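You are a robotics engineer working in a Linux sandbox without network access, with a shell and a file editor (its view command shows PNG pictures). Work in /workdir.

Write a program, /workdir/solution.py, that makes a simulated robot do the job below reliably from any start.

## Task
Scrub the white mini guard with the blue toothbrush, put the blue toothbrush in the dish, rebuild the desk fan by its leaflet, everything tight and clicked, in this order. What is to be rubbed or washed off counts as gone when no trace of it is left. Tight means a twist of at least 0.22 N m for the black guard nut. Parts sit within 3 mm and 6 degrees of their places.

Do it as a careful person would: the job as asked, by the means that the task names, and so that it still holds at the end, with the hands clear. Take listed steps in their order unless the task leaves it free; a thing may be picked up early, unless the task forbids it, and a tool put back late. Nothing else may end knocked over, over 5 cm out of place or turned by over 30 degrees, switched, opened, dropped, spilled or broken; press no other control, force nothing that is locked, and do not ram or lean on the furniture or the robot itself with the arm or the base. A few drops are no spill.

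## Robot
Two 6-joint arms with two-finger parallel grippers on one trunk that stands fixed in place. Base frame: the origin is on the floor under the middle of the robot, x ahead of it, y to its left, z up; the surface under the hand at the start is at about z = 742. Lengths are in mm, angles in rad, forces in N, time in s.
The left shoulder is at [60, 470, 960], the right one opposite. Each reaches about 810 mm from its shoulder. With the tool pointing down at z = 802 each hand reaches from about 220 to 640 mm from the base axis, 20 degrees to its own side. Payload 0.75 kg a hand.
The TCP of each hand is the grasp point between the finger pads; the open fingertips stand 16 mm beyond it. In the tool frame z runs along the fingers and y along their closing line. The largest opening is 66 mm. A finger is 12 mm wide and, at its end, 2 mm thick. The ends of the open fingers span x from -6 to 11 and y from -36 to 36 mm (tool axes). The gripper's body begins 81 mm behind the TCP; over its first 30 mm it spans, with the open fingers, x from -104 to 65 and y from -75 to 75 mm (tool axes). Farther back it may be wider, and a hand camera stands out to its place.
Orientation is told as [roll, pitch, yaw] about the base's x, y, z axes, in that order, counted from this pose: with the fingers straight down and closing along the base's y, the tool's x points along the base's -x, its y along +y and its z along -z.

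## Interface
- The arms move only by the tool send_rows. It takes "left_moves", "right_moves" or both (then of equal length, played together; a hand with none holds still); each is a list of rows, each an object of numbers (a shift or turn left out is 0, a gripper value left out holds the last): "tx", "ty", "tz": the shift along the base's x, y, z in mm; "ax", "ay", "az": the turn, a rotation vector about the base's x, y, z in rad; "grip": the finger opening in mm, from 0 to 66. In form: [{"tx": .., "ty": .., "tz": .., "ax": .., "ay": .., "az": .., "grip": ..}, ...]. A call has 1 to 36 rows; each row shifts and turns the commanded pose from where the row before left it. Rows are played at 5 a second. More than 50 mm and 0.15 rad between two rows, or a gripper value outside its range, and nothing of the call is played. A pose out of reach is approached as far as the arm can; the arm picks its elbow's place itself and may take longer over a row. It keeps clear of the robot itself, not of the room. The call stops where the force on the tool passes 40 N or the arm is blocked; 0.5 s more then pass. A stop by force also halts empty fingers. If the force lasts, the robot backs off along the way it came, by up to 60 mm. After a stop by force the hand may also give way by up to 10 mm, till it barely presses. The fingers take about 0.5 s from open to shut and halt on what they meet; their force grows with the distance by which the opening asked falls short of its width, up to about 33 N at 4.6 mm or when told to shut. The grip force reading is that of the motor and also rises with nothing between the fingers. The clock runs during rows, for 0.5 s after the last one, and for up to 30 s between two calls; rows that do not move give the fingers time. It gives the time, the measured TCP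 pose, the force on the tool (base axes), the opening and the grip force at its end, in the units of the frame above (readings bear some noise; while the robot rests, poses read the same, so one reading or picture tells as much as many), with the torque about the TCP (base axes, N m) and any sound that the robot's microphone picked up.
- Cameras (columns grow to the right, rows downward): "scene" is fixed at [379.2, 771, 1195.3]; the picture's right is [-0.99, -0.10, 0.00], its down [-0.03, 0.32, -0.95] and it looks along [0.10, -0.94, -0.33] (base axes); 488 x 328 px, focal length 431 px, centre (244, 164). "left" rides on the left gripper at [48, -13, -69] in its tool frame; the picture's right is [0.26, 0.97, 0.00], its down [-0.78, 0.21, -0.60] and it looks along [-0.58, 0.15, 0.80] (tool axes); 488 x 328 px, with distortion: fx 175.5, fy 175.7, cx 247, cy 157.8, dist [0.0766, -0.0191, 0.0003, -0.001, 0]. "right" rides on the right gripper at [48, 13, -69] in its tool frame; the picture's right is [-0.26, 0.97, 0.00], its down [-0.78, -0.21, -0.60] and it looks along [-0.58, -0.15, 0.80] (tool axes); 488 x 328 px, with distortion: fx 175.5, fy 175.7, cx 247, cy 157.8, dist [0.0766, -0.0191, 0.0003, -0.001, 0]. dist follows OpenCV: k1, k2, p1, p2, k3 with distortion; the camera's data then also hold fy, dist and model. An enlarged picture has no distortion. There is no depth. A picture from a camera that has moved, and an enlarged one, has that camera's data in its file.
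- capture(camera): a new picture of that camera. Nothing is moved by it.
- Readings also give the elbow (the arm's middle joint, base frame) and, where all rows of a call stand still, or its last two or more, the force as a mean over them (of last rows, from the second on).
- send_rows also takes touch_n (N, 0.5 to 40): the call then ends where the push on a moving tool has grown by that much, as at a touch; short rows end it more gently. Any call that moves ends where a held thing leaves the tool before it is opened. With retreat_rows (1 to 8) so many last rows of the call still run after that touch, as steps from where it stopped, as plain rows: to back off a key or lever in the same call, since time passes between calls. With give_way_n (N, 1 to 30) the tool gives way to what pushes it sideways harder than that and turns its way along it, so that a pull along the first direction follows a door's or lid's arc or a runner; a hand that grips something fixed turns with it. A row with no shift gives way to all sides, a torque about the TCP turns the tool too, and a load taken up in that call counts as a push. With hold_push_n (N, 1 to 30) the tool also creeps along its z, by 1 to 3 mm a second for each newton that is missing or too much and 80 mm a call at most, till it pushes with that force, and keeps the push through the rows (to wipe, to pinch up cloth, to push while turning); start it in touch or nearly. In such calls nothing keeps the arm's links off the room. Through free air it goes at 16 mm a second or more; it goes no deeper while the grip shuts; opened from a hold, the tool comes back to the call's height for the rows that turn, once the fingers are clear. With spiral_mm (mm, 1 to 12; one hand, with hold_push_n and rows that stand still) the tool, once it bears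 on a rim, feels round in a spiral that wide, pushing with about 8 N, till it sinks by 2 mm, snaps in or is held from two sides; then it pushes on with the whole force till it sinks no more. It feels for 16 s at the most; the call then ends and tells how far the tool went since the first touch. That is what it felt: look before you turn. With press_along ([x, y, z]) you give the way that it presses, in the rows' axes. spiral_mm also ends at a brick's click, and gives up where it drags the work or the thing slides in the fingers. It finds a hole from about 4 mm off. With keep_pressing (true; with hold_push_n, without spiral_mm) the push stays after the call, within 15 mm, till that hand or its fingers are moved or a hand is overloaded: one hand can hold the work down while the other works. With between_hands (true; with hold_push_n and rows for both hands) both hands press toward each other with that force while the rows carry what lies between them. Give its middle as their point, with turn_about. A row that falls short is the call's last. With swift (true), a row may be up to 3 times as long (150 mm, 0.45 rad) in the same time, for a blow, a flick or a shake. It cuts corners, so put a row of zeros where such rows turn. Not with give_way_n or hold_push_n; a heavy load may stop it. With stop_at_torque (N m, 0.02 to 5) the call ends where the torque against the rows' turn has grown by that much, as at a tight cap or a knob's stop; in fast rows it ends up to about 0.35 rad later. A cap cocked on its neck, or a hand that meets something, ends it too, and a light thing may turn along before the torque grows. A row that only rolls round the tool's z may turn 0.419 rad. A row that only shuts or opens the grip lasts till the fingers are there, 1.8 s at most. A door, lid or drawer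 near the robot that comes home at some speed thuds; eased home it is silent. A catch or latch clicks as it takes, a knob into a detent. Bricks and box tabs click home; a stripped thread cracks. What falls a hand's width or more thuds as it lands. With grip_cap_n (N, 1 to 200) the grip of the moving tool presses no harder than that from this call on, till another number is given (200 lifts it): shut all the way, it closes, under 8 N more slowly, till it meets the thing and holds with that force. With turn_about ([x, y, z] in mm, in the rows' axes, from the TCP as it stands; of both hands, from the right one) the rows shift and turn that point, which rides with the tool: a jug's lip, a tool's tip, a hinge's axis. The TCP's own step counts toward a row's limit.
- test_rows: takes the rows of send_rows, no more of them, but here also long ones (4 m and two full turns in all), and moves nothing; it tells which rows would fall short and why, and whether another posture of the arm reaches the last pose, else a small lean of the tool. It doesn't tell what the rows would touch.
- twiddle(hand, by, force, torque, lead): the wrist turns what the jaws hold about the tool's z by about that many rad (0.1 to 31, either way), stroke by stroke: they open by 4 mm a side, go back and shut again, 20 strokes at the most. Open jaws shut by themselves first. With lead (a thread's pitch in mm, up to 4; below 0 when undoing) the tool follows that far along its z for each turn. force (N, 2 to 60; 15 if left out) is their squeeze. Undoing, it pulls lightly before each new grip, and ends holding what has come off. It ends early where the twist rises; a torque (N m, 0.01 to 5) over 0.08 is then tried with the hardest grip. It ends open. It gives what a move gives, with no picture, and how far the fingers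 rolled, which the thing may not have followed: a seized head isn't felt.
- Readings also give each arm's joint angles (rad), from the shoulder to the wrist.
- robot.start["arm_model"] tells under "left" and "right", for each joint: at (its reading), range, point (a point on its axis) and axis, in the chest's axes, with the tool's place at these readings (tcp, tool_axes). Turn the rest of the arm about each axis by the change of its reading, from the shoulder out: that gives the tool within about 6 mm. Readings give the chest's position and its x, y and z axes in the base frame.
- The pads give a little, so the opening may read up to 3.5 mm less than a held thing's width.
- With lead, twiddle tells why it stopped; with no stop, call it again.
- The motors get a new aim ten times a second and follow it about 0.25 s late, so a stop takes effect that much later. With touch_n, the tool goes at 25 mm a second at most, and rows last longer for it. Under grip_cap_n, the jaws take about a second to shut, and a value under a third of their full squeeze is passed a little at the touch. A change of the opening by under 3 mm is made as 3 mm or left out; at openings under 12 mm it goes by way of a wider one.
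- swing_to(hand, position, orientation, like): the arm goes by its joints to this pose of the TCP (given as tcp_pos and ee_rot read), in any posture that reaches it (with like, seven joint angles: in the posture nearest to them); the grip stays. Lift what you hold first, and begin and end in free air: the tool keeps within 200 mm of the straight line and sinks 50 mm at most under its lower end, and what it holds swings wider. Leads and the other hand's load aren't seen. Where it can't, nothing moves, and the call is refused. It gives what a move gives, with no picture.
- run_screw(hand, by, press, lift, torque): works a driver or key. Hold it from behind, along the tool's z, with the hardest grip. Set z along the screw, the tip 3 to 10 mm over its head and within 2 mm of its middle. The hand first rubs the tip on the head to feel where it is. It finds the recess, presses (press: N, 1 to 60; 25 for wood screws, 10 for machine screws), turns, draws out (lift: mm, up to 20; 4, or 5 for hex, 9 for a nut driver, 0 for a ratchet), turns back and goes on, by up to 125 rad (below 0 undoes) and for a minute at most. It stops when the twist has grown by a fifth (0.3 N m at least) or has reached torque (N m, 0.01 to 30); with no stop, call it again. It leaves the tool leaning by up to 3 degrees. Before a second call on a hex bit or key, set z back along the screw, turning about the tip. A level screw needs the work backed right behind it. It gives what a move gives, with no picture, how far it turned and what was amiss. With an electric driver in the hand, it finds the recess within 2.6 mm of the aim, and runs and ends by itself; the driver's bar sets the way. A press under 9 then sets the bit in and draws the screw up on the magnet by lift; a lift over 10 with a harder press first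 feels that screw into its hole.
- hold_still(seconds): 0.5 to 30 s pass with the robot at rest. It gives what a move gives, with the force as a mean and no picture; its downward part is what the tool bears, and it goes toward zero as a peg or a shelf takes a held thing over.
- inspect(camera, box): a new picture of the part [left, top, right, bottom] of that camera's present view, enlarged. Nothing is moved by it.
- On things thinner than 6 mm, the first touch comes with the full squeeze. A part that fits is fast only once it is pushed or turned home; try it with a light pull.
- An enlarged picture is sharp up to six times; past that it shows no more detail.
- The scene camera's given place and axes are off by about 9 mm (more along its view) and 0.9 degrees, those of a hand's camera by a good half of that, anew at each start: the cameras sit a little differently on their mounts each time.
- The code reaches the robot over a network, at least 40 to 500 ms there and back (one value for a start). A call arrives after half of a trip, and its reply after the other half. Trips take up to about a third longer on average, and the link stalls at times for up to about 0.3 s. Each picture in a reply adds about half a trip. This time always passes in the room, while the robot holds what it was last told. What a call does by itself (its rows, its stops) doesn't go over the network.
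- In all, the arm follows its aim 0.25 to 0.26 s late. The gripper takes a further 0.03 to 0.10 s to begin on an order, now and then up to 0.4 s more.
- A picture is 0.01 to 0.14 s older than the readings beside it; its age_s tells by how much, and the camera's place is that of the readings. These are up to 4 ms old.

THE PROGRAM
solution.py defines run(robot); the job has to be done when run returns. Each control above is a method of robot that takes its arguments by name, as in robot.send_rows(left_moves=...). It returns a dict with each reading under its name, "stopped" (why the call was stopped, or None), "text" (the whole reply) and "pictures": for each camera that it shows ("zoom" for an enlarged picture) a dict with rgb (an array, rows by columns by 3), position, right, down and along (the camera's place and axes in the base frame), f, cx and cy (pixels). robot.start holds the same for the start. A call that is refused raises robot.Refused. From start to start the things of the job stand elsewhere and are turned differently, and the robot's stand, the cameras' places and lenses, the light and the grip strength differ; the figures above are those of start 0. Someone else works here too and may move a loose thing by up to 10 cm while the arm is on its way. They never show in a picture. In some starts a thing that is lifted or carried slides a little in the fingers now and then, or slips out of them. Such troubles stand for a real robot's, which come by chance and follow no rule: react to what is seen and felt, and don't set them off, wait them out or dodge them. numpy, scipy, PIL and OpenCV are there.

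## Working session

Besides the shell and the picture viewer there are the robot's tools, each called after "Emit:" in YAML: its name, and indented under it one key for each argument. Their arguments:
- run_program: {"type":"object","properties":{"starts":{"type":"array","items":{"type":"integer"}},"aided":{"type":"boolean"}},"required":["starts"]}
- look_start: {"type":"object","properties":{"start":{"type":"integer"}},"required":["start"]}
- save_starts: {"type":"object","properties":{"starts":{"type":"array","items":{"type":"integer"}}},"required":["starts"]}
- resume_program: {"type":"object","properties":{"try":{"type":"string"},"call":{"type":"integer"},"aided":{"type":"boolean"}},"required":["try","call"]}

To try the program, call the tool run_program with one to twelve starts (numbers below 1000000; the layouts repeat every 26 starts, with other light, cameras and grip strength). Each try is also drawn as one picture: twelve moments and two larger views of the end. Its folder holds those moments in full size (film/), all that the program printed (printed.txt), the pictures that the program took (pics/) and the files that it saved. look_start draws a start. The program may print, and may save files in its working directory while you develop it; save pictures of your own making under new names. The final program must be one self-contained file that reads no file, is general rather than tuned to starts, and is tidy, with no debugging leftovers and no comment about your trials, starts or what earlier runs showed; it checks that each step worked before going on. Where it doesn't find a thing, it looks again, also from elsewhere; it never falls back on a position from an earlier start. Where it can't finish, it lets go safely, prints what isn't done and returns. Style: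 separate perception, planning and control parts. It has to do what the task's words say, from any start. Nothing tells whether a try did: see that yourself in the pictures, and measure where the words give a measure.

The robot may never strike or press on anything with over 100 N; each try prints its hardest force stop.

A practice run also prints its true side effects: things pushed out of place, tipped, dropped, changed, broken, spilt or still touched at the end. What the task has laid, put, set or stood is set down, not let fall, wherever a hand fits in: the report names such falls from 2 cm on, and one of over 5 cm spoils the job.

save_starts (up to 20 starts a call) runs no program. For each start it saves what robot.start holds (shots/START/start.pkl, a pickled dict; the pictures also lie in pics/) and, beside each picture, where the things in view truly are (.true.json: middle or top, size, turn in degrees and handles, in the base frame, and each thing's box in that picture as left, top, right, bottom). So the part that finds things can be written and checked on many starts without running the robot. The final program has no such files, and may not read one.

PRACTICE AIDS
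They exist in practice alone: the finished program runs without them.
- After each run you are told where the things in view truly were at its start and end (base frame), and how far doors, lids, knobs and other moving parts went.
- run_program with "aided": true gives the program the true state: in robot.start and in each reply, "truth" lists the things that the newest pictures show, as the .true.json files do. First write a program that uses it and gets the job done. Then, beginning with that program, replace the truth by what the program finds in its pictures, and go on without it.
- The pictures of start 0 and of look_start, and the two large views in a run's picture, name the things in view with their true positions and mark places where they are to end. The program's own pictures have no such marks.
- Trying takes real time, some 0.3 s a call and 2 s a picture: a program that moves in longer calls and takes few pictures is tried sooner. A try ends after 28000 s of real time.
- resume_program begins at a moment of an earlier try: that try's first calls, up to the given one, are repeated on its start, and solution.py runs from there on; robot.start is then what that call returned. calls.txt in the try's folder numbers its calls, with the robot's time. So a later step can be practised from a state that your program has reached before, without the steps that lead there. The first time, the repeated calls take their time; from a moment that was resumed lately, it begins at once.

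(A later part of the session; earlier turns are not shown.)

```bash
cd /workdir; cat src/70_hands.py
```

```text
# ======================================================================
# Control: looking at things and handling them
# ======================================================================

class Lost(Trouble):
    """A thing is not where it was last seen."""

    def __init__(self, thing):
        super().__init__(f"the {thing.part.name} is not where it was")
        thing.lost, thing.mounted = True, False


class Askew(Trouble):
    """A held thing can't be made out where the fingers should have it."""


# The left camera's place, the point that it looks at and the hand's yaw; the right arm mirrors them.
SURVEY = [((300, 200, 1090), (430, 0), 1.1), ((450, 330, 1060), (480, 100), 0.8), ((240, 300, 1050), (560, 150), 0.5),
          ((330, 230, 1150), (620, -40), 0.2), ((470, 220, 1080), (620, 200), 0.0), ((250, 220, 1040), (400, -60), -0.2),
          ((330, 400, 1080), (500, 80), -0.5), ((260, 330, 1140), (560, -20), -0.8), ((500, 330, 1060), (560, 0), -1.1),
          ((380, 260, 1050), (400, 200), -1.4), ((300, 420, 1100), (560, 200), -1.6), ((520, 300, 1120), (420, -20), -1.9),
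          ((400, 330, 1060), (330, 40), -2.3), ((460, 280, 1100), (520, 120), -2.7)]
BRUSH_PARKING = pose(tool_rotation(0.5), [300, -270, 990])


def survey_pose(kin, eye, target, yaw):
    mirror = np.array([1, -kin.sign, 1])
    R = tool_rotation(-yaw * kin.sign)
    looks, wanted = R @ unit([-0.3, -0.1 * kin.sign, 0.96]), unit(mirror * (np.r_[target, 750] - eye))
    R = rot(unit(np.cross(looks, wanted)) * math.acos(looks @ wanted)) @ R
    return pose(R, mirror * eye - R @ kin.nominal_mount[:3, 3])


class Hands:
    """What both arms can do with the things on the bench."""

    def __init__(self, robot):
        self.link = Link(robot)
        self.arms = {side: Arm(self.link, side) for side in SIDES}
        self.bench = Bench()
        self.planner = Planner(self.bench, {side: arm.kin for side, arm in self.arms.items()})
        self.survey_shifts = itertools.cycle((0, 40, 80))

    def other(self, arm):
        return next(a for a in self.arms.values() if a is not arm)

    def obstacles(self, arm):
        """The solids that an arm has to keep clear of, the other hand among them."""
        other = self.other(arm)
        hand = [solid(z - 20, z + 20, x, y, r=20) for x, y, z in apply(other.pose, hand_points(round(other.opening))[::2])]
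        return np.vstack([self.bench.solids(arm.load, other.load), hand])

    def travel(self, arm, goal):
        legs = route(arm.kin, arm.pose, goal, arm.points, self.obstacles(arm), self.bench.floor(goal[:3, 3]))
        for leg in legs:
            arm.follow(leg, 24 if arm.load else 34)
            if arm.adrift or leg is legs[-1]:
                arm.come_to_rest()

    def park(self, arm):
        goal = BRUSH_PARKING if arm.load is self.bench.brush and arm.side == "right" else arm.parking
        if norm(difference(arm.pose, goal)[:3]) > 40:
            self.travel(arm, goal)

    def use(self, side):
        """An arm, once the other one is out of its way."""
        self.park(self.other(self.arms[side]))
        return self.arms[side]

    def holder(self, thing):
        return next((arm for arm in self.arms.values() if arm.load is thing), None)

    # ---- looking

    def survey(self):
        """Wide and narrow views of the whole bench from every empty hand, from other places than last time."""
        arms, wide, narrow = [arm for arm in self.arms.values() if arm.load is None], [], []
        shift = next(self.survey_shifts)
        for arm in arms:
            if arm.opening < 60:
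                arm.set_fingers(66)
        for eye, target, yaw in SURVEY:
            ways = {arm: arm.kin.joints(survey_pose(arm.kin, np.add(eye, [0, shift, 0]), target, yaw)) - arm.joints for arm in arms}
            shares = eased(3 + int(max(np.abs(way * [13, 13, 11, 7, 9, 8]).max() for way in ways.values())))
            self.link.play({arm: arm.aims(arm.joints + np.outer(shares, way)) for arm, way in ways.items()}, rest=2)
            wide += [arm.picture() for arm in arms]
            narrow += [arm.enlarged(Arm.STEADY_BOX) for arm in arms]
        for arm in arms:
            self.park(arm)
        return wide, narrow

    def get_bearings(self):
        """Calibrates the arms and finds the things."""
        for arm in self.arms.values():
            arm.anchor()
        wide, narrow = self.survey()
        if calibrate(narrow, [arm.kin for arm in self.arms.values()]) > 1.5:
            raise Trouble("the pictures of the hands' cameras do not agree")
        for view in wide:
            view.place()
        if missing := self.bench.take_stock(wide, narrow):
            raise Trouble("not found: " + ", ".join(thing.part.name for thing in missing))
        self.bench.furnish()

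    def face(self, arm, target, distance, turn=0.0, lean=0.0, aim=0.13):
        self.travel(arm, vantage(arm.kin, target, distance, arm.points, self.obstacles(arm), turn, lean, aim))

    @staticmethod
    def glance(arm, thing):
        return arm.close_up(thing.middle, thing.part.radius + 16)

    @staticmethod
    def match(thing, views, freedom, reach=10.0):
        """Corrects a thing's pose by these views of it."""
        fit = thing.part.fit_near(thing.pose, views, freedom, reach)
        if thing.part.rating(fit) < GOOD_FIT:
            raise Lost(thing)
        thing.pose = fit.pose

    def two_views(self, arm, thing):
        """Close views from two sides; a leaning guard shows its face only from above."""
        views, leaning = [], isinstance(thing.part, Guard) and tilt_of(thing.pose) > 0.4
        for turn in (-0.8, 0.8):
            self.face(arm, thing.middle, 150 + 0.8 * thing.part.radius, turn, 0.0 if leaning else 0.35, 0.2)
            views.append(self.glance(arm, thing))
        return views

    def measure(self, arm, thing, freedom):
        """Corrects a thing's pose by close views from two sides."""
        self.match(thing, self.two_views(arm, thing), freedom)

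    def watcher(self, point):
        """The arm that is best placed to look at a point, with its fingers out of the way."""
        arm = self.use(min(self.arms.values(), key=lambda a: norm(point - a.kin.shoulder)).side)
        if arm.load is None and arm.opening < 60:
            arm.set_fingers(66)
        return arm

    def examine(self, thing, guess):
        """Sees from close by how a thing lies that may have tipped or turned over; tells whether it is there."""
        part, seen = thing.part, dataclasses.replace(thing, pose=guess)
        fit = part.fit_tumbled(guess, self.two_views(self.watcher(seen.middle), seen), self.bench.floor(seen.middle))
        say('   examined',part.name,'%.2f'%part.rating(fit),fit.pose[:3,3],'yaw %.2f roll %.2f tilt %.2f'%(yaw_of(fit.pose),roll_of(fit.pose),tilt_of(fit.pose))) #DEV
        if part.rating(fit) > part.sure_fit:
            thing.pose, thing.lost = self.bench.levelled(part, fit.pose), False
        return not thing.lost

    def look_round(self, centre):
        """Wide and narrow views of the area round a place, and that area."""
        arm, wide, narrow = self.watcher(centre), [], []
        for turn, lean in ((-1.4, 0.1), (-0.6, 0.2), (0.0, -0.1), (0.6, 0.2), (1.4, 0.1)):
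            self.face(arm, centre, 360, turn, lean, 0.33)
            wide.append(arm.picture())
            narrow.append(arm.enlarged(Arm.STEADY_BOX))
        return wide, narrow, centre[:2] + [[-140], [140]]

    def look_all_over(self):
        for arm in self.arms.values():
            self.park(arm)
        return *self.survey(), self.bench.motor.pose[:2, 3] + MAT + [[-60], [60]]

    def search(self, thing):
        """Looks for a lost thing round where it was last seen, then all over the bench."""
        for look in (functools.partial(self.look_round, self.bench.standing(thing.middle)[:3, 3]), self.look_all_over):
            found = self.bench.find_again(thing, *look())
            if found is not None and self.examine(thing, found):
                return
        raise Trouble(f"the {thing.part.name} can't be found")

    def check_grasp(self, arm):
        """Sees how the held thing sits in the fingers by now.

        A hand hides the brush from its own camera, so it shows it to the other one.
        """
        thing, watcher = arm.load, arm
        if thing is self.bench.brush:
            self.park(arm)
            watcher = self.other(arm)
            self.face(watcher, (arm.pose @ inverse(arm.grasp))[:3, 3] + 15 * UP, 380, 0.0, 0.9)
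        thing.pose = arm.pose @ inverse(arm.grasp)
        views = [self.glance(watcher, thing)]
        if watcher is not arm:
            views.append(arm.close_up(apply(thing.pose, BRUSH_HEAD), 30))
        fit = fit_held(thing.part.edges, thing.pose, views, arm.pose)
        if fit.share < GOOD_FIT:
            raise Askew(f"the {thing.part.name} does not sit in the fingers as it should")
        thing.pose, arm.grasp = fit.pose, inverse(fit.pose) @ arm.pose

    # ---- handling

    def take(self, arm, thing, grasp, freedom):
        """Closes in on a thing from just before it, and grips it."""
        arm.reach(backed(thing.pose @ grasp.tool, 16), 12, 1.5)
        self.match(thing, [self.glance(arm, thing)], freedom, 6)
        arm.reach(thing.pose @ grasp.tool, 6, 0.7)
        arm.set_fingers(0)
        missed = apply(inverse(thing.pose @ grasp.tool), arm.pose[:3, 3])
        if arm.opening < 0.5 or abs(arm.opening - thing.part.width) > 3.5:
            arm.set_fingers(thing.part.opening)
            arm.line(backed(arm.pose, 40))
            raise Lost(thing)
        arm.load, arm.grasp = thing, grasp.tool @ pose(p=missed * [1, 0, 1])

    @staticmethod
    def release(arm, place=None):
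        """Lets go of a thing that rests at a known place, or else just where the hand has it."""
        thing = arm.load
        thing.pose = arm.pose @ inverse(arm.grasp) if place is None else place
        arm.relax()
        arm.set_fingers(thing.part.opening)
        arm.load = None
        arm.line(backed(arm.pose, 40))

    def pick(self, thing, leg):
        arm, thing.pose = self.use(leg.side), leg.start
        turn = 0.04 if thing.part.period else 0.001
        arm.set_fingers(thing.part.opening)
        standoffs, solids = [backed(thing.pose @ leg.grasp.tool, way) for way in (55, 42, 30)], self.bench.solids(thing)
        self.travel(arm, min(standoffs, key=lambda T: round(crowding(apply(T, arm.points), solids))))
        self.match(thing, [self.glance(arm, thing)], leeway(5, 0.5, 0.005, turn), 13)
        self.take(arm, thing, leg.grasp, leeway(2, 0.3, 0.003, turn / 4))
        thing.came_from = thing.pose
        arm.line(raised(arm.pose, 3), 3)
        return arm

    def set_down(self, arm, place):
        """Sets the held thing down; if its hold can't be made out, it has to be looked for afterward."""
        thing = arm.load
        if thing is not self.bench.brush:
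            self.travel(arm, raised(place @ arm.grasp, 22))
        try:
            self.check_grasp(arm)
        except Askew:
            thing.lost = True
        if strain(arm.kin, place @ arm.grasp) == math.inf:
            place = self.planner.resting_place(thing, arm.side, arm.grasp)
        self.travel(self.use(arm.side), raised(place @ arm.grasp, 22))
        arm.reach(raised(place @ arm.grasp, 6), 8, 1.5)
        arm.line(raised(place @ arm.grasp, -1.5), 3)
        self.release(arm, place)

    def carry(self, thing, leg):
        self.set_down(self.pick(thing, leg), leg.end)

    def put_back(self, thing):
        """Sets a thing down, if a hand holds it."""
        if arm := self.holder(thing):
            self.set_down(self.use(arm.side), self.planner.resting_place(thing, arm.side, arm.grasp))

    def touch(self, side, place):
        """Lays the tips of the shut fingers on something from above; returns the arm."""
        arm = self.use(side)
        arm.set_fingers(0)
        self.travel(arm, raised(place, 15))
        arm.reach(raised(place, 4), 6)
        arm.line(raised(place, -2), 3)
        return arm

    def turn_in_place(self, arm, turn):
        """Turns a thing that has just been picked up, low over the mat, and goes on holding it down there."""
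        thing = arm.load
        start, end = thing.pose, thing.pose @ turn
        arm.follow([arm.pose] + [raised(T, 9) @ arm.grasp for T in [start] + between(start, end, 10, 0.06)], 18)
        self.check_grasp(arm)
        arm.reach(raised(end @ arm.grasp, 4), 6, 2)
        arm.line(raised(end @ arm.grasp, -2), 3)
        thing.pose = thing.came_from = end

    def fit_on(self, arm, seat, gates):
        """Threads the held part onto its seat, lining it up at each of the heights where something enters it."""
        top = gates[0] + 3
        self.travel(arm, raised(seat @ arm.grasp, top + 10))
        for offset in [np.zeros(3), np.zeros(3), *(1.6 * spokes(5))]:
            arm.settle(raised(seat @ arm.grasp, top + 10), 2)
            self.check_grasp(arm)
            if not self.planner.can_seat(arm.load, arm.side, seat @ arm.grasp, top):
                raise Askew(f"the {arm.load.part.name} has shifted too far in the fingers")
            if self.descend(arm, shifted(seat, offset) @ arm.grasp, gates):
                self.check_grasp(arm)
                if arm.load.pose[2, 3] - seat[2, 3] < 4.6:
                    return
            arm.line(raised(seat @ arm.grasp, top + 10), 6)
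        raise Trouble(f"the {arm.load.part.name} does not go onto its seat")

    @staticmethod
    def descend(arm, goal, gates):
        """Lowers the hand to the goal past each gate, feeling round where it is held up; tells whether it got there."""
        for gate in gates:
            below = raised(goal, gate - 9)
            arm.reach(raised(goal, gate + 3), 6)
            arm.line(below, 3)
            for radius in (1.5, 2.5, None):
                if arm.pose[2, 3] - below[2, 3] < 5:
                    break
                if radius is None:
                    return False
                say('   feel',difference(arm.pose,goal)[:3],arm.reading('ft_force')) #DEV
                arm.circle(raised(below, -1), radius)
        arm.line(raised(goal, -2.5), 4)
        return True

    def recover(self):
        """After trouble: notes what has left the fingers and where a hand was stopped, and lifts the hands clear."""
        for arm in self.arms.values():
            if arm.adrift:
                self.planner.mishaps.append(arm.pose)
            arm.come_to_rest()
            if arm.load is not None:
                arm.load.pose, arm.load.lost = arm.pose @ inverse(arm.grasp), False
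                if arm.has_lost_load:
                    arm.load.lost, arm.load.mounted, arm.load = True, False, None
            if arm.pose[2, 3] < 940:
                arm.line(raised(arm.pose, 15) if arm.load else backed(arm.pose, 40), 8)
```

```bash
cd /workdir; cat src/80_job.py
```

```text
# ======================================================================
# Control: the job
# ======================================================================

SHAFT_TIP, BOSS_TOP, STUD_TOP = 49.0, 19.5, 9.0
NUT_LOOSE, NUT_TIGHT, IMPELLER_LOOSE, CAP_LOOSE = 10.0, 2.7, 21.0, 42.5
NUT_PITCH, NUT_STROKE, FINAL_TWIST = 1.5, 5.6, 0.37
IN_DISH = raised(BRUSH.lying, 3)


class Job:
    """The steps of the task. Each one starts from how things stand, so that it can be tried again."""

    TRIES = 8

    def __init__(self, robot):
        self.hands = Hands(robot)
        self.bench, self.planner, self.link = self.hands.bench, self.hands.planner, self.hands.link
        self.left, self.right = self.hands.arms.values()
        self.gauged = {}
        self.dusty_level = None

    def steps(self):
        return [("find the things", self.hands.get_bearings),
                ("scrub the white guard", self.scrub),
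                ("put the toothbrush in the dish", self.stow_brush),
                ("clear the small parts from round the motor", self.clear_motor),
                ("mount the white guard", self.mount_white_guard),
                ("tighten the guard nut", self.mount_nut),
                ("click the impeller on", self.mount_impeller),
                ("mount the teal guard", self.mount_teal_guard),
                ("click the far rim cap on", functools.partial(self.mount_cap, 1)),
                ("click the near rim cap on", functools.partial(self.mount_cap, -1))]

    def run(self):
        to_do = self.steps()
        while to_do and self.persist(*to_do[0]):
            to_do.pop(0)
        self.persist("clear the hands", self.clear_hands)
        print("Not done: " + "; ".join(name for name, _ in to_do) if to_do else "The job is done.")

    def persist(self, name, step):
        for attempt in range(self.TRIES):
            try:
                if attempt:
                    self.hands.recover()
                step()
                return True
            except (Trouble, ValueError, cv2.error) as trouble:
                print(f"Trying to {name}: {trouble}.")
        return False

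    def clear_hands(self):
        for arm in (self.left, self.right):
            if arm.load is not None:
                self.hands.put_back(arm.load)
        for arm in (self.left, self.right):
            self.hands.park(arm)

    def locate(self, thing):
        """Finds a thing if it is lost; a rim cap that has fallen over is stood up again."""
        for _ in range(6):
            if thing.lost:
                self.hands.search(thing)
            if thing.part is not CAP or tilt_of(thing.pose) < 0.7:
                return
            self.hands.carry(thing, self.planner.righting_leg(thing))
            thing.lost = True
        raise Trouble("the rim cap does not come to stand upright")

    def fetch(self, thing, seat):
        """Gets a thing into a hand that can bring it to its seat; returns that hand and the pose to leave it in."""
        if self.hands.holder(thing):
            self.hands.put_back(thing)
            thing.lost = True
        self.locate(thing)
        for _ in range(4):
            leg, final = self.planner.next_leg(thing, seat)
            arm = self.hands.pick(thing, leg)
            if final:
                return arm, leg.end
            self.hands.set_down(arm, leg.end)
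        raise Trouble(f"the {thing.part.name} gets no nearer to its place")

    # ---- the brush

    @property
    def brush_bed(self):
        return self.bench.dish.pose @ IN_DISH

    def fetch_brush(self):
        """Gets the brush into the right hand by its head. If it has been dropped, it is first laid on its bristles."""
        brush = self.bench.brush
        self.hands.put_back(brush)
        for _ in range(6):
            self.locate(brush)
            if not (leg := self.planner.rescuing_leg()):
                self.fetch(brush, self.brush_bed)
                return
            self.hands.carry(brush, leg)
            brush.lost = True
        raise Trouble("the toothbrush does not come to lie on its bristles")

    def scrub(self):
        """The left hand holds the guard and turns it, since the brush would drag it along."""
        guard = self.bench.white
        self.hands.put_back(guard)
        self.locate(guard)
        if leg := self.planner.scrubbing_leg():
            self.hands.carry(guard, leg)
        force, dusty_before = 4.5, math.inf
        for _ in range(16):
            if not (spots := self.look_for_dust()):
                return
            if len(spots) >= dusty_before:
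                force = min(force + 1.5, 9.0)
                self.hands.put_back(self.bench.brush)
            leg, strokes = self.prepare_brush(spots)
            dusty_before = len(spots) if strokes else math.inf
            self.hands.turn_in_place(self.hands.pick(guard, leg), inverse(leg.start) @ leg.end)
            for stroke in strokes:
                self.rub([guard.pose @ inverse(leg.end) @ T for T in stroke.ends], force)
            self.hands.release(self.hands.use("left"), guard.pose)
        raise Trouble("the dust does not come off")

    def look_for_dust(self):
        guard, arm = self.bench.white, self.hands.use("left")
        levels = np.full(DUST_BINS, math.nan)
        for turn in (0.0, 0.9, -0.9):
            self.hands.face(arm, guard.pose[:3, 3], 250, turn, 0.0, 0.17)
            self.hands.match(guard, [self.hands.glance(arm, guard)], leeway(5, 0.5, 0.02, 0.08), 16)
            levels = np.where(np.isnan(levels), dustiness(arm.close_up(guard.pose[:3, 3], 82), guard.pose), levels)
            if np.isnan(levels).sum() <= 2:
                self.dusty_level = self.dusty_level or np.nanmedian(levels)
                return dust_spots(np.nan_to_num(levels), 0.55 * self.dusty_level)
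        raise Trouble("part of the white guard can't be seen")

    def prepare_brush(self, spots):
        """Sees to it that the right hand holds the brush well by its head; returns the hold and the strokes to make.

        Rubbing shifts the brush in the fingers. Once that hinders the strokes, it is set down and taken anew.
        """
        brush, arm = self.bench.brush, self.right
        fresh = min(BRUSH.grasps, key=lambda grasp: grasp.cost).tool
        for _ in range(4):
            if just_taken := arm.load is not brush:
                self.fetch_brush()
            self.hands.check_grasp(arm)
            slid = apply(arm.grasp, [2.5, 0, 16]) - BRUSH_HEAD
            say('   grasp',slid,'%.2f'%math.asin(-arm.grasp[0,2]),'spots',np.degrees(spots).round()) #DEV
            if abs(slid[0]) < 7 and -6.5 < slid[2] < 5 and abs(arm.grasp[0, 2]) < 0.28:
                leg, strokes = self.planner.scrubbing_hold(arm.grasp, spots)
                if strokes or just_taken or not self.planner.scrubbing_hold(fresh, spots)[1]:
                    return leg, strokes
            self.hands.put_back(brush)
        raise Trouble("the toothbrush keeps sliding in the fingers")

    def rub(self, ends, force, count=14):
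        """Brushes to and fro between two poses of the brush."""
        arm = self.right
        near, far = (T @ arm.grasp for T in ends)
        self.hands.travel(arm, raised(near, 25))
        arm.reach(raised(near, 8), 8, 2)
        arm.line(near, 4)
        joints = [arm.kin.joints(T) for T in between(near, far, 9, 1) + between(far, near, 9, 1)]
        arm.send(arm.aims(np.tile(joints, (count, 1)) + force * arm.yielding()))
        say('   rub',difference(arm.pose,near)[:3],arm.reading('ft_force'),'tilt %.2f'%tilt_of(ends[0]),difference(self.left.pose,self.bench.white.pose@self.left.grasp)[:3]) #DEV
        arm.line(raised(near, 25), 8)

    def stow_brush(self):
        brush, dish, arm = self.bench.brush, self.bench.dish, self.hands.use("right")
        if arm.load is not brush:
            self.locate(brush)
            if self.brush_in_dish():
                return
            self.fetch_brush()
        self.locate(dish)
        self.hands.face(arm, dish.middle, 260)
        self.hands.match(dish, [self.hands.glance(arm, dish)], leeway(4, 0.5, 0.003, 0.03))
        self.hands.set_down(arm, min(alike(DISH, dish.pose, 2), key=lambda T: strain(arm.kin, T @ IN_DISH @ arm.grasp)) @ IN_DISH)
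        self.hands.measure(arm, brush, leeway(4, 3, 0.05, 0.04))
        if not self.brush_in_dish():
            raise Trouble("the toothbrush does not lie in the dish")

    def brush_in_dish(self):
        ends = apply(inverse(self.bench.dish.pose) @ self.bench.brush.pose, [(-93, 0, 23), (93, 0, 14)])
        return (np.abs(ends) < [110, 24, 22]).all()

    # ---- the fan

    def gauge(self, base):
        """Has each hand measure a part that others are to be mounted on."""
        for side in SIDES:
            self.hands.measure(self.hands.use(side), base, leeway(3, 2, 0.005, 0.03))
            self.gauged[side, base] = base.pose

    def seat(self, base, height, along=0.0):
        """The pose on the motor's top, or on the white guard, that is so high and so far toward the motor's neck."""
        way = math.copysign(1, base.pose[:3, 0] @ self.bench.motor.pose[:3, 0])
        return base.pose @ pose(p=[way * along, 0, height + (MOTOR_TOP if base.part is MOTOR else 0)])

    def mount(self, thing, base, seat, gates):
        """Fetches a part and lowers it onto its seat; returns the arm, which still holds it."""
        arm, end = self.fetch(thing, seat)
        self.hands.fit_on(arm, self.gauged[arm.side, base] @ inverse(base.pose) @ end, gates)
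        thing.mounted = True
        return arm

    def confirm(self, arm, thing, seat, height=2.5):
        """Checks that a part sits on its seat, as an arm sees them."""
        thing.mounted = False
        self.hands.measure(arm, thing, leeway(3, 3, 0.03, 0.03))
        off = inverse(seat) @ thing.pose
        turn = abs(wrap(yaw_of(off), thing.part.period)) if thing.part.period else 0
        if norm(off[:2, 3]) > 3 or abs(off[2, 3]) > height or max(tilt_of(off), turn) > 0.09:
            raise Trouble(f"the {thing.part.name} does not sit in its place")
        thing.mounted = True

    def clear_motor(self):
        bench = self.bench
        cover = np.vstack([placed(WHITE_GUARD.solids, self.seat(bench.motor, 0)),
                           placed(TEAL_GUARD.solids, self.seat(bench.motor, TAB_TOP))])
        seats = [self.seat(bench.motor, NUT_LOOSE)] + [self.seat(bench.motor, CAP_LOOSE, s * PIN_REACH) for s in BOTH]
        for thing, seat in zip([bench.nut, *bench.caps], seats):
            self.hands.put_back(thing)
            self.locate(thing)
            if leg := self.planner.clearing_leg(thing, seat, cover):
                self.hands.carry(thing, leg)
        self.locate(bench.motor)
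        self.gauge(bench.motor)

    def mount_white_guard(self):
        guard, motor = self.bench.white, self.bench.motor
        seat = self.seat(motor, 0)
        if not guard.mounted:
            self.hands.release(self.mount(guard, motor, seat, [BOSS_TOP, STUD_TOP]))
        self.confirm(self.hands.use("right"), guard, seat)

    def mount_nut(self):
        nut, motor = self.bench.nut, self.bench.motor
        if not nut.mounted:
            self.hands.release(self.mount(nut, motor, self.seat(motor, NUT_LOOSE), [BOSS_TOP - NUT_LOOSE]))
        arm = self.hands.use("right")
        self.confirm(arm, nut, self.seat(motor, (NUT_LOOSE + NUT_TIGHT) / 2), 6.5)
        self.run_nut_down(arm)
        self.tighten_nut(arm)
        nut.pose = self.seat(motor, NUT_TIGHT)
        self.confirm(arm, nut, nut.pose)
        self.gauge(self.bench.white)

    def over_nut(self, arm, roll):
        """The upright tool pose that grips the nut's top, above the studs, at this roll of the wrist."""
        tips = self.seat(self.bench.motor, STUD_TOP + 3)[:3, 3]
        tips[2] = max(tips[2], self.bench.nut.pose[2, 3] + 6)
        return pose(tool_rotation(bearing(tips - arm.kin.shoulder) - roll), tips + 16 * UP)

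    def approach_nut(self, arm, roll):
        arm.set_fingers(66)
        self.hands.travel(arm, raised(self.over_nut(arm, roll), 45))
        arm.reach(raised(self.over_nut(arm, roll), 16), 10, 1.5)
        arm.line(self.over_nut(arm, roll), 6)

    def grip_nut(self, arm, roll, force):
        goal = self.over_nut(arm, roll)
        for _ in range(3):
            arm.settle(goal, 0.8)
            arm.come_to_rest()
            if norm(difference(arm.pose, goal)[:3]) < 2.5:
                break
        arm.set_fingers(0, force)
        if abs(arm.opening - NUT.width) > 3:
            arm.set_fingers(66)
            raise Trouble("the fingers have missed the nut")

    def run_nut_down(self, arm):
        """Spins the nut in a light grip until it bears; the open fingers go back outside the studs."""
        nut = self.bench.nut
        self.approach_nut(arm, -NUT_STROKE / 2)
        for _ in range(12):
            self.grip_nut(arm, -NUT_STROKE / 2, 12)
            stopped = arm.roll(NUT_STROKE, 0.41, stop_at_torque=0.15)
            if stopped:
                arm.relax()
            arm.set_fingers(66)
            if stopped or arm.roll(-NUT_STROKE, 0.41):
                arm.line(raised(arm.pose, 30))
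                return
            nut.pose = raised(nut.pose, -NUT_PITCH * NUT_STROKE / (2 * math.pi))
        raise Trouble("the nut turns without getting tight")

    def tighten_nut(self, arm):
        self.approach_nut(arm, -1.0)
        self.grip_nut(arm, -1.0, 200)
        twist = 0.0
        for count in range(45):
            stopped = arm.roll(0.025 if count < 3 or twist > 0.12 else 0.07, 0.04)
            twist = arm.reading("moment")[2]
            if stopped or twist > FINAL_TWIST:
                break
        above_studs = arm.pose[2, 3] - 16 > self.seat(self.bench.motor, STUD_TOP - 1)[2, 3]
        arm.relax()
        arm.set_fingers(66)
        arm.line(raised(arm.pose, 45))
        if twist < 0.8 * FINAL_TWIST or not above_studs:
            raise Trouble("the nut is not tight yet")

    def click_home(self, thing):
        """Presses a mounted part down until it snaps: in the grip first, then with the fingertips."""
        def snapped():
            return "snap" in "".join(self.link.sounds).rpartition("pop")[2]

        if arm := self.hands.holder(thing):
            arm.press(19, snapped)
            self.hands.release(arm)
        else:
            self.hands.measure(self.hands.watcher(thing.middle), thing, leeway(2, 1, 0.005, 0.001))
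        if not snapped() and (touch := self.planner.pressing_touch(thing)):
            arm = self.hands.touch(*touch)
            arm.press(34, snapped)
            arm.line(raised(arm.pose, 25))
        if not snapped():
            raise Trouble(f"the {thing.part.name} has not clicked")

    def mount_impeller(self):
        impeller, motor = self.bench.impeller, self.bench.motor
        if not impeller.mounted:
            self.link.sounds.clear()
            self.mount(impeller, motor, self.seat(motor, IMPELLER_LOOSE), [SHAFT_TIP - IMPELLER_LOOSE])
        self.click_home(impeller)

    def mount_teal_guard(self):
        guard, white = self.bench.teal, self.bench.white
        seat = self.seat(white, TAB_TOP)
        if not guard.mounted:
            self.hands.release(self.mount(guard, white, seat, [16]))
        self.confirm(self.hands.use("right"), guard, seat)

    def mount_cap(self, end):
        cap, white = self.bench.caps[end < 0], self.bench.white
        if not cap.mounted:
            self.link.sounds.clear()
            self.mount(cap, white, self.seat(white, CAP_LOOSE, end * PIN_REACH), [11.5])
        self.click_home(cap)


def run(robot):
    Job(robot).run()
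```

```bash
cd /workdir; cat src/35_parts.py src/38_bench.py
```

```text
# ======================================================================
# Perception: the parts, each with its origin under its middle
# ======================================================================

Grasp = collections.namedtuple("Grasp", "tool cost")
GOOD_FIT = 0.4


@dataclasses.dataclass(eq=False)
class Part:
    name: str
    radius: float
    height: float
    period: float           # the turn after which it looks the same; 0 if it is round
    pattern: list           # marks by which it is found
    edges: np.ndarray       # edges by which it is measured
    solids: list
    grasps: tuple = ()
    width: float = 0.0      # the fingers' opening when they hold it
    opening: float = 0.0    # their opening when they come and go
    hands: tuple = SIDES    # those that may bring it to its place
    sure_fit: float = GOOD_FIT                                     # the rating that tells it from other things
    lying: np.ndarray = dataclasses.field(default_factory=pose)    # its pose on a level surface
    tumbles: tuple = (pose(),)                                     # how it may have turned over from there
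    fallen_pattern: list = None                                    # marks that it shows in all those poses

    @property
    def yaws(self):
        """The turns at which to try its pattern."""
        return np.arange(0, self.period, 6 / self.radius) if self.period else [0.0]

    def rating(self, fit):
        return fit.share

    def fit_near(self, guess, views, freedom, reach=10.0):
        return fit_edges(self.edges, guess, views, freedom, reach)

    def fit_standing(self, guess, views):
        return self.fit_near(guess, views, leeway(4, 2, 0.005, 0.04 if self.period else 0.001))

    def fit_tumbled(self, guess, views, floor):
        """The best fit if the part may lie aslant, at another height or turned over, though most likely flat on the floor."""
        views = sorted(views, key=lambda view: -view.shows(apply(guess, self.edges[None, :, :3])).mean().round(1))[:6]
        fits = [fit_loosely(self.edges, guess @ tumble, views) for tumble in self.tumbles]
        best = max([self.fit_standing(guess, views)] + fits, key=self.rating)
        x, y, _ = apply(best.pose, self.height / 2 * UP)
        flat = self.fit_standing(upright([x, y, floor], yaw_of(best.pose)) @ self.lying, views)
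        return flat if self.rating(flat) > max(self.sure_fit, self.rating(best) - 0.03) else best


CAP_MIDDLE = 8 * UP


def tipped_cap(yaw, tilt):
    return pose(rot_z(yaw) @ rot_y(tilt), CAP_MIDDLE) @ pose(p=-CAP_MIDDLE)


class Cap(Part):
    """A rim cap. Its outline is the same either way up, so that only the hole in its bottom tells its ends apart."""

    def fit_tumbled(self, guess, views, floor):
        fit = super().fit_tumbled(upright(apply(guess, CAP_MIDDLE) - CAP_MIDDLE), views, floor)
        axis = fit.pose[:3, 2] * (1 if sum(self.right_way_round(fit.pose, view) for view in views) >= 0 else -1)
        tilt = math.acos(np.clip(axis[2], -1, 1))
        aslant = wrap(tilt, math.pi / 2)
        tipped = tipped_cap(bearing(axis), tilt - aslant * (abs(aslant) < 0.3))
        return fit._replace(pose=shifted(tipped, apply(fit.pose, 0.9 * CAP_MIDDLE) + 0.8 * axis - CAP_MIDDLE))

    @staticmethod
    def right_way_round(T, view):
        """Positive if the end that the view shows looks as it should at this pose, else negative."""
        facing = unit(view.eye - apply(T, CAP_MIDDLE)) @ T[:3, 2]
        depths = (14.4 * (facing > 0) + np.arange(-2, 2.1, 0.4))[:, None, None] * UP
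        edge, middle = (np.percentile(view.sample(view.log_colour, apply(T, r * spokes(12) + depths)) @ LIGHT, 30, axis=1)
                        for r in (5.5, 1.5))
        say('    end %.2f %.2f'%(facing,(edge-middle).max())) if view.lens.focal[0]>400 else 0 #DEV
        return facing * np.clip(0.13 - (edge - middle).max(), -0.15, 0.15) * view.shows(apply(T, depths)).all()


@dataclasses.dataclass(eq=False)
class Guard(Part):
    """A wire guard. Its rings match at any turn, so that only its two tabs tell how it is turned."""

    hub: list = None
    rim: list = None

    def rating(self, fit):
        return min(fit.share, fit.turn_share + 0.15)

    def best_turn(self, T, views, limit):
        return max((fit_edges(self.edges, T @ pose(rot_z(turn)), views, leeway(1, 0.5, 0.005, 0.03), 5)
                    for turn in np.arange(0.05 - limit, limit, 0.1)), key=lambda fit: fit.turn_share)

    def fit_near(self, guess, views, freedom, reach=10.0):
        """The best fit near a guess, or at another turn if the tabs clearly match better there."""
        fit = super().fit_near(guess, views, freedom, reach)
        turned = self.best_turn(fit.pose, views, 0.5) if fit.share > GOOD_FIT else fit
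        return turned if turned.turn_share > fit.turn_share + 0.26 / len(views) else fit

    def leaning_fits(self, foot, views):
        """Fits for the guard if it leans on something that stands at `foot`."""
        for guess in leaning_hubs(self.hub, foot, views):
            shown = {view: view.shows(apply(guess, self.edges[None, :, :3])).mean() for view in views
                     if unit(view.eye - guess[:3, 3]) @ guess[:3, 2] > 0.28}
            if len(best := sorted((view for view in shown if shown[view] > 0.3), key=shown.get)[-6:]) > 1:
                fit = fit_edges(self.edges, slant_about_hub(self.hub, self.rim, guess, best), best, leeway(3, 3, 0.05, 0.001))
                yield self.best_turn(fit.pose, best, math.pi / 2)


def round_grasps(z, leans, yaws=(0.0,)):
    """Grasps across a round part, down to the height z; a hand that leans far forward has its camera too low to see it well."""
    return tuple(Grasp(fingertip([0, 0, z], lean, yaw), 3 * lean ** 2 + 30 * max(0.0, lean - 0.6))
                 for lean in leans for yaw in yaws)


MOTOR_TOP, TAB_TOP, PIN_REACH = 94.5, 38.0, 113.0
SMALL_LEANS = (-0.15, 0, 0.15, 0.3, 0.45, 0.6, 0.75)

MOTOR = Part(
    "motor", 80, 144, 2 * math.pi,
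    halo(LIGHT, 0.6, 95, 36, 48, 16) + stripe(LIGHT, 0.5, 38, (62, 70, 78), 3, 22),
    np.vstack([ring(LIGHT, 41.4, MOTOR_TOP, 60, side=FAR), ring(LIGHT, 41.4, MOTOR_TOP, 32, side=NEAR),
               rod(DARK, (0, 0, MOTOR_TOP + 21), (0, 0, MOTOR_TOP + 30), 3, 4)]
              + [rod(DARK, (27 * s, 0, MOTOR_TOP + 1), (27 * s, 0, MOTOR_TOP + 6), 2.5, 2) for s in BOTH]
              + [ring(LIGHT, 2.6, 11.5, 6, 46 * s, 46 * t) for s in BOTH for t in BOTH]),
    [solid(0, 12, half=(58, 58)), solid(0, 66, half=(22, 57)), solid(0, MOTOR_TOP, r=42),
     solid(28, 56, 52, r=12.5), solid(20, 47, 70, r=12.5), solid(9, 37, 86, r=12.5),
     solid(90, 144, r=12), solid(90, 103, half=(27, 0), r=2.5)])

WHITE_HUB = halo(LIGHT, 0.5, 3, 31, 44, 10) + halo(LIGHT, 0.4, 3, 19, 5, 6)

WHITE_GUARD = Guard(
    "white mini guard", 122, 38, math.pi,
    WHITE_HUB + stripe(LIGHT, 0.4, 38, (-119, -108, 108, 119), 5, 17),
    np.vstack([ring(LIGHT, 37.1, 2, 48), ring(LIGHT, 100, 36, 48, wire=2.1), ring(LIGHT, 74, 6, 24, wire=1.3)]
              + [flanks(LIGHT, (x, x + 15), 9, TAB_TOP) for x in (103, -118)]
              + [rod(DARK, (PIN_REACH * s, 0, TAB_TOP), (PIN_REACH * s, 0, 46), 3, 4) for s in BOTH]
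              + [ring(DARK, 3.4, 2, 8, 27 * s) for s in BOTH]),
    [solid(0, 3, r=37), solid(3, 7, r=75), solid(6, 14, r=86, hole=79), solid(10, 22, r=94, hole=87), solid(18, 38, r=102, hole=95)]
    + [solid(33, TAB_TOP, 111 * s, half=(11, 9)) for s in BOTH] + [solid(TAB_TOP, 54, PIN_REACH * s, r=3) for s in BOTH],
    tuple(Grasp(pose(rot_z(0.5 + math.pi * k / 4)) @ pose(rot_y(0.43), [100, 0, 36]) @ pinch([0, 0, 0], lean, s * math.pi / 2, 20),
                8 * lean ** 2) for k in range(4) for s in BOTH for lean in (0, 0.25, 0.5)),
    width=2.1, opening=26, hub=WHITE_HUB, rim=halo(LIGHT, 0.3, 36, 100, 107, 24))

TEAL_RIM = halo(TEAL, 0.4, 3, 100, 109, 16) + stripe(TEAL, 0.5, 3, (-118, -109, 109, 118), 4, 17)

TEAL_GUARD = Guard(
    "teal front guard", 122, 46, math.pi, TEAL_RIM,
    np.vstack([ring(-TEAL, 14.3, 46, 30), ring(TEAL, 100.3, 2, 48, wire=2.5), ring(TEAL, 74, 25, 16, wire=1.4)]
              + [ring(tone, r, z, 16, PIN_REACH * s, side=side) for s in BOTH
                 for tone, r, z, side in ((TEAL, 9, 4, FAR), (TEAL, 9, 0, NEAR), (-TEAL, 4.1, 4, NEAR))]),
    [solid(0, 12, r=103), solid(10, 22, r=94), solid(20, 28, r=78), solid(26, 33, r=48), solid(32, 46, r=19)]
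    + [solid(0, 4, PIN_REACH * s, r=9) for s in BOTH],
    round_grasps(35, (0, 0.3, 0.45, 0.6, 0.7, -0.6, -0.7, -0.8, -0.9, -1.0), np.arange(12) * math.pi / 12),
    width=36, opening=58, fallen_pattern=TEAL_RIM + halo(TEAL, 0.7, 45, 17, 6, 20),
    hub=halo(TEAL, 0.7, 45, 17, 6, 8) + halo(LIGHT, 0.7, 45, 6, 17, 8), rim=halo(TEAL, 0.42, 2, 100, 107, 24))

IMPELLER = Part(
    "yellow impeller", 24, 40, 0,
    halo(YELLOW, 0.4, 20, 66, 84, 24) + halo(YELLOW, 0.5, 38, 10, 100, 12),
    np.vstack([ring(LIGHT, 18, 40, 24, side=NEAR), ring(DARK, 15.8, 40), ring(LIGHT, 10.1, 40, 24), ring(DARK, 3.3, 40, 12)]),
    [solid(0, 40, r=18), solid(1, 22, r=76)],
    round_grasps(26, (0, 0.2, 0.4, 0.55, 0.7, 0.8, 0.9)), width=34.3, opening=56, sure_fit=0.48)

NUT = Part(
    "black guard nut", 24, 14, 0,
    halo(BLACK, 0.3, 13, 17, 27, 16) + halo(BLACK, 0.15, 13, 16, 3, 8) + halo(GREY, 0.1, 13, 17, 27, 8),
    drum(BLACK, 20.8, 0, 14, 48), [solid(0, 14, r=21)],
    round_grasps(4.5, SMALL_LEANS), width=40.6, opening=53, sure_fit=0.45)

CAP = Cap(
    "orange rim cap", 12, 16, 0,
    halo(ORANGE, 0.45, 15, 4, 16) + halo(RED, 0.16, 15, 4, 16),
    drum(ORANGE, 7.9, 0, 14.4), [solid(0, 16, r=8)],
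    round_grasps(5.5, SMALL_LEANS), width=14.8, opening=26, sure_fit=0.57,
    tumbles=(pose(), *(tipped_cap(k * math.pi / 12, math.pi / 2) for k in range(12))))
FALLEN_CAP = dataclasses.replace(CAP, grasps=[Grasp(pinch(CAP_MIDDLE, s * lean, 0, 3), 0) for lean in np.arange(0.57, 2.6, 0.1) for s in BOTH])

BRUSH_HEAD = np.array([85.0, 0.0, 8.7])
BRISTLE_TIP = np.array([94.0, 0.0, 3.0])
BRUSH_AXIS = pose(rot_y(0.08), [0, 0, 20])
HANDLE_AXIS = pose(p=[0, 0, 23.8])
BRUSH_SECTIONS = [(-92, 23.5, 1.9, 1.6), (-82, 23.6, 4.4, 3.1), (-70, 23.8, 6.0, 4.4), (-55, 23.9, 7.1, 4.8),
                  (-31, 23.8, 5.9, 4.4), (-9, 24.0, 6.9, 3.8), (10, 23.7, 5.0, 3.6), (21, 21.7, 3.5, 3.2),
                  (32, 17.3, 3.4, 2.9), (40, 14.5, 3.5, 2.9), (56, 13.8, 3.9, 2.5), (68, 13.5, 6.4, 2.5), (87, 13.3, 6.5, 2.7)]


def brush_roll(angle, axis=BRUSH_AXIS):
    return axis @ pose(rot([angle, 0, 0])) @ inverse(axis)


BRUSH = Part(
    "blue toothbrush", 98, 28, 2 * math.pi,
    stripe(BLUE, 0.9, 20, (-80, -60, -40, -20, 0), 3, 14) + stripe(BLUE, 0.9, 11, (45, 68, 84), 1.5, 14)
    + marks(BLUE, 0.8, 20, [(-82, 0), (84, 0), (-42, 5), (-42, -5)], [(-106, 0), (108, 0), (42, 6), (42, -6)]),
    np.vstack([spine(BLUE, BRUSH_SECTIONS, 5), ring(BLUE, 5.5, 14, 16, 88.5)[[-3, -2, -1, 0, 1, 2]],
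               ring(BLUE, 1.0, 23.2, 8, -93.3)[3:5]]),
    [solid(20, 28, x, half=(6, 0), r=6) for x in (-83, -59, -35, -11, 13)]
    + [solid(12, 23, 35, half=(6, 0), r=4), solid(11, 17, 55, half=(6, 0), r=4), solid(3, 17, 80, half=(9, 0), r=6)],
    tuple(Grasp(pinch(BRUSH_HEAD, lean, math.pi + skew), 20 * abs(lean - 0.03) + 50 * abs(skew))
          for lean in np.arange(0.1, -0.3, -0.07) for skew in (0, 0.05, -0.05)),
    width=11.0, opening=28, hands=("right",), lying=pose(rot_y(-0.11), [0, 0, -9]),
    tumbles=tuple(BRUSH_AXIS @ pose(rot_z(yaw)) @ inverse(BRUSH_AXIS) @ brush_roll(k * math.pi / 2)
                  for yaw in (0, math.pi) for k in range(4)),
    fallen_pattern=stripe(BLUE, 0.7, 9, (-84, -74, -62, -50, 28, 34, 50, 62, 74, 84), 0.5, 14)
    + marks(BLUE, 0.7, 9, [(84, 0), (-84, 0)] * 2, [(102, 3), (-102, 3), (102, -3), (-102, -3)]))


def rolled_brush(roll):
    """The brush as a part that lies rolled by this angle and is carried by its handle."""
    grasps = [Grasp(HANDLE_AXIS @ pose(rot([-roll, 0, 0])) @ pinch([x, 0, 0], lean, yaw, 2.5), 3 * lean ** 2 + (x / 18 + 1.6) ** 4)
              for x, lean, yaw in itertools.product((-62, -48, -30, -10, 6), np.arange(-0.75, 0.8, 0.25), (0, math.pi))]
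    return dataclasses.replace(BRUSH, grasps=grasps, opening=24, hands=SIDES, lying=BRUSH.lying @ brush_roll(roll))


DISH = Part(
    "dish", 116, 13, math.pi,
    stripe(LIGHT, 0.4, 3, (-90, -45, 0, 45, 90), 17, 35)
    + marks(LIGHT, 0.4, 3, [(99 * s, 10 * t) for s in BOTH for t in BOTH], [(119 * s, 10 * t) for s in BOTH for t in BOTH]),
    np.vstack([rod(LIGHT, (-100, 28 * s, 12), (100, 28 * s, 12), 1.3, 12) for s in BOTH]
              + [rod(LIGHT, (111 * s, -20, 12), (111 * s, 20, 12), 1.3, 5) for s in BOTH]),
    [solid(0, 3, half=(110, 27)), solid(0, 13, half=(100, 17), r=13, hole=7)])

BRUSH_REST = [solid(0, 6, -26, half=(47, 13)), solid(0, 19, -66, half=(4, 13)), solid(0, 19, 10, half=(4, 13))]

# The leaflets and the other jobs' gear stand round the mat; both are given from the motor.
MAT = np.array([[-170.0, -185.0], [350.0, 420.0]])
SURROUNDINGS = [block((foot + step, 600), ys, 1.75 * next_step)
                for foot, ys in ((348, (-112, 316)), (196, (447, 900)))
                for step, next_step in itertools.pairwise((0, 15, 35, 60, 85, 115, 160))]
SURROUNDINGS += [block((-170, 55), (432, 900), 30), solid(0, 9, 120, 467, r=35), solid(0, 68, 120, 467, r=27),
                 solid(0, 150, 120, 467, r=12), block((-60, 600), (570, 900), 105),
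                 block((-10, 600), (-900, -210), 10), block((-10, 600), (-900, -360), 80)]
ROBOT_STAND = block((-300, 182), (-700, 700), 835)


# ======================================================================
# Perception: what lies where
# ======================================================================

@dataclasses.dataclass(eq=False)
class Thing:
    part: Part
    pose: np.ndarray = None
    came_from: np.ndarray = None
    lost: bool = False
    mounted: bool = False

    @property
    def middle(self):
        return apply(self.pose, 0.6 * self.part.height * UP)


def inside(area, points):
    return ((points[..., :2] > area[0]) & (points[..., :2] < area[1])).all(-1)


class Bench:
    """The things of the job, as they were last seen."""

    AREA = np.array([[200.0, -500.0], [870.0, 480.0]])

    def __init__(self):
        self.things = [Thing(part) for part in (MOTOR, WHITE_GUARD, TEAL_GUARD, IMPELLER, BRUSH, DISH, NUT, CAP, CAP)]
        self.motor, self.white, self.teal, self.impeller, self.brush, self.dish, self.nut, *self.caps = self.things
        self.plane = np.array([0.0, 0.0, TABLE_Z])
        self.fixtures = np.array([ROBOT_STAND])
        self.brush_rest = None

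    def floor(self, p):
        return self.plane @ [p[0] - 500, p[1], 1]

    def standing(self, p, yaw=0.0):
        return upright([p[0], p[1], self.floor(p)], yaw)

    def solids(self, *without):
        return np.vstack([self.fixtures] + [placed(t.part.solids, t.pose) for t in self.things
                                            if t.pose is not None and t not in without])

    def on_mat(self, points):
        return self.motor.pose is None or inside(self.motor.pose[:2, 3] + MAT, points)

    def behind_motor(self, eye, points):
        """Which of these points near the table the motor hides from an eye."""
        if self.motor.pose is None:
            return np.False_
        start, ray = points - self.motor.pose[:3, 3], eye - points
        passes = [norm((start + ray * (z - start[..., 2:]) / ray[..., 2:])[..., :2]) for z in (45, 70, MOTOR_TOP)]
        return (np.min(passes, axis=0) < 48) & (start[..., 2] < 30)

    def levelled(self, part, T):
        """A measured pose, made exactly level if the part lies on the mat."""
        foot = T @ inverse(part.lying)
        on_mat = tilt_of(foot) < 0.03 + 1.5 / part.radius and abs(foot[2, 3] - self.floor(foot[:3, 3])) < 4
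        return upright(foot[:3, 3], yaw_of(foot)) @ part.lying if on_mat else T

    def best_match(self, thing, matches, views, fitting):
        """The pose, of those where a thing's pattern matches, that its edges bear out best; None if there is none."""
        part, best, found = thing.part, 0.17, None
        twins = [t.pose for t in self.things if t.part is part and t is not thing and t.pose is not None]
        for score, guess in sorted(matches, key=lambda match: -match[0]):
            top = apply(guess, part.height * UP)
            if score > max(0.46, math.sqrt(best)) and gaps(top[None], self.fixtures).min() > -6:
                fit = fitting(guess, [view for view in views if not self.behind_motor(view.eye, top)] or views)
                worth = score ** 2 * part.rating(fit) * (part.rating(fit) > part.sure_fit)
                if worth > best and all(norm(difference(fit.pose, twin)[:3]) > 14 for twin in twins):
                    best, found = worth, fit.pose
        return found

    def find_again(self, thing, wide, narrow, area):
        """The pose in an area of a thing that may have been moved or dropped, even onto something; None if it isn't there."""
        part, matches = thing.part, []
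        pattern, rim = part.fallen_pattern or part.pattern, part.radius + 80
        for height in (0, 20, 45, 75, 105, 135):
            mosaic = Mosaic(wide, area[0] - rim, area[1] + rim, self.plane[2] + height, self.behind_motor)
            matches += mosaic.matches(pattern, part.yaws, 3 if height else 6, functools.partial(inside, area))
        matches = [home_in(pattern, guess, wide) for _, guess in sorted(matches, key=lambda match: -match[0])[:14]]
        matches = [(score, T @ part.lying) for score, T in matches]
        if isinstance(part, Guard):
            matches += [(fit.share, fit.pose) for fit in part.leaning_fits(self.motor.pose[:3, 3], narrow)]
        return self.best_match(thing, matches, narrow, functools.partial(part.fit_tumbled, floor=self.floor(area.mean(0))))

    def take_stock(self, wide, narrow):
        """Finds the things that are still missing in the views of a survey."""
        mosaic = Mosaic(wide, *self.AREA, self.plane[2], self.behind_motor)
        for thing in self.things:
            if thing.pose is None:
                matches = mosaic.matches(thing.part.pattern, thing.part.yaws, 12, self.on_mat)
                thing.pose = self.best_match(thing, matches, narrow, thing.part.fit_standing)
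        return [t for t in self.things if t.pose is None]

    def furnish(self):
        """Sets the table's plane and the fixed obstacles, once every thing has been found."""
        feet = np.array([t.pose[:3, 3] for t in (self.motor, self.white, self.teal, self.impeller, self.nut)])
        rows = np.vstack([np.column_stack([feet[:, :2] - [500, 0], np.ones(len(feet))]), 120 * np.eye(3)[:2]])
        self.plane = np.linalg.lstsq(rows, np.r_[feet[:, 2], 0, 0], rcond=None)[0]
        for thing in (self.nut, *self.caps):
            thing.pose = self.standing(thing.pose[:3, 3])
        self.brush_rest = self.brush.pose
        self.fixtures = np.vstack([ROBOT_STAND, placed(SURROUNDINGS, upright(self.motor.pose[:3, 3])),
                                   placed(BRUSH_REST, self.brush_rest)])


DUST_BINS, SPOT_WIDTH = 60, 6.7


def dustiness(view, guard):
    """For each of the white guard's spokes, how much its picture varies along it; NaN where it is hidden."""
    points = apply(guard, np.arange(45, 68, 0.5)[:, None, None] * spokes(12 * DUST_BINS) + 4 * UP)
    grey, seen = ndimage.uniform_filter(view.sample(view.log_colour, points).mean(-1), 2), view.shows(points)
    seen = seen[4:] & seen[:-4]
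    change, share = (x.mean(0).reshape(DUST_BINS, -1).mean(1) for x in (np.abs(grey[4:] - grey[:-4]) * seen, seen))
    return np.where(share > 0.3, change / np.maximum(share, 0.3), math.nan)


def dust_spots(levels, threshold):
    """Angles on the white guard at which to brush, spread over each dusty arc."""
    dusty = ndimage.median_filter(levels, 5, mode="wrap") > threshold
    first, spots = int(np.argmin(dusty)), []
    for arc, in ndimage.find_objects(ndimage.label(np.roll(dusty, -first))[0]):
        length = arc.stop - arc.start
        count = max(1, round(length / SPOT_WIDTH))
        spots += [(first + arc.start + length * (i + 0.5) / count) * 2 * math.pi / DUST_BINS for i in range(count)]
    return spots
```

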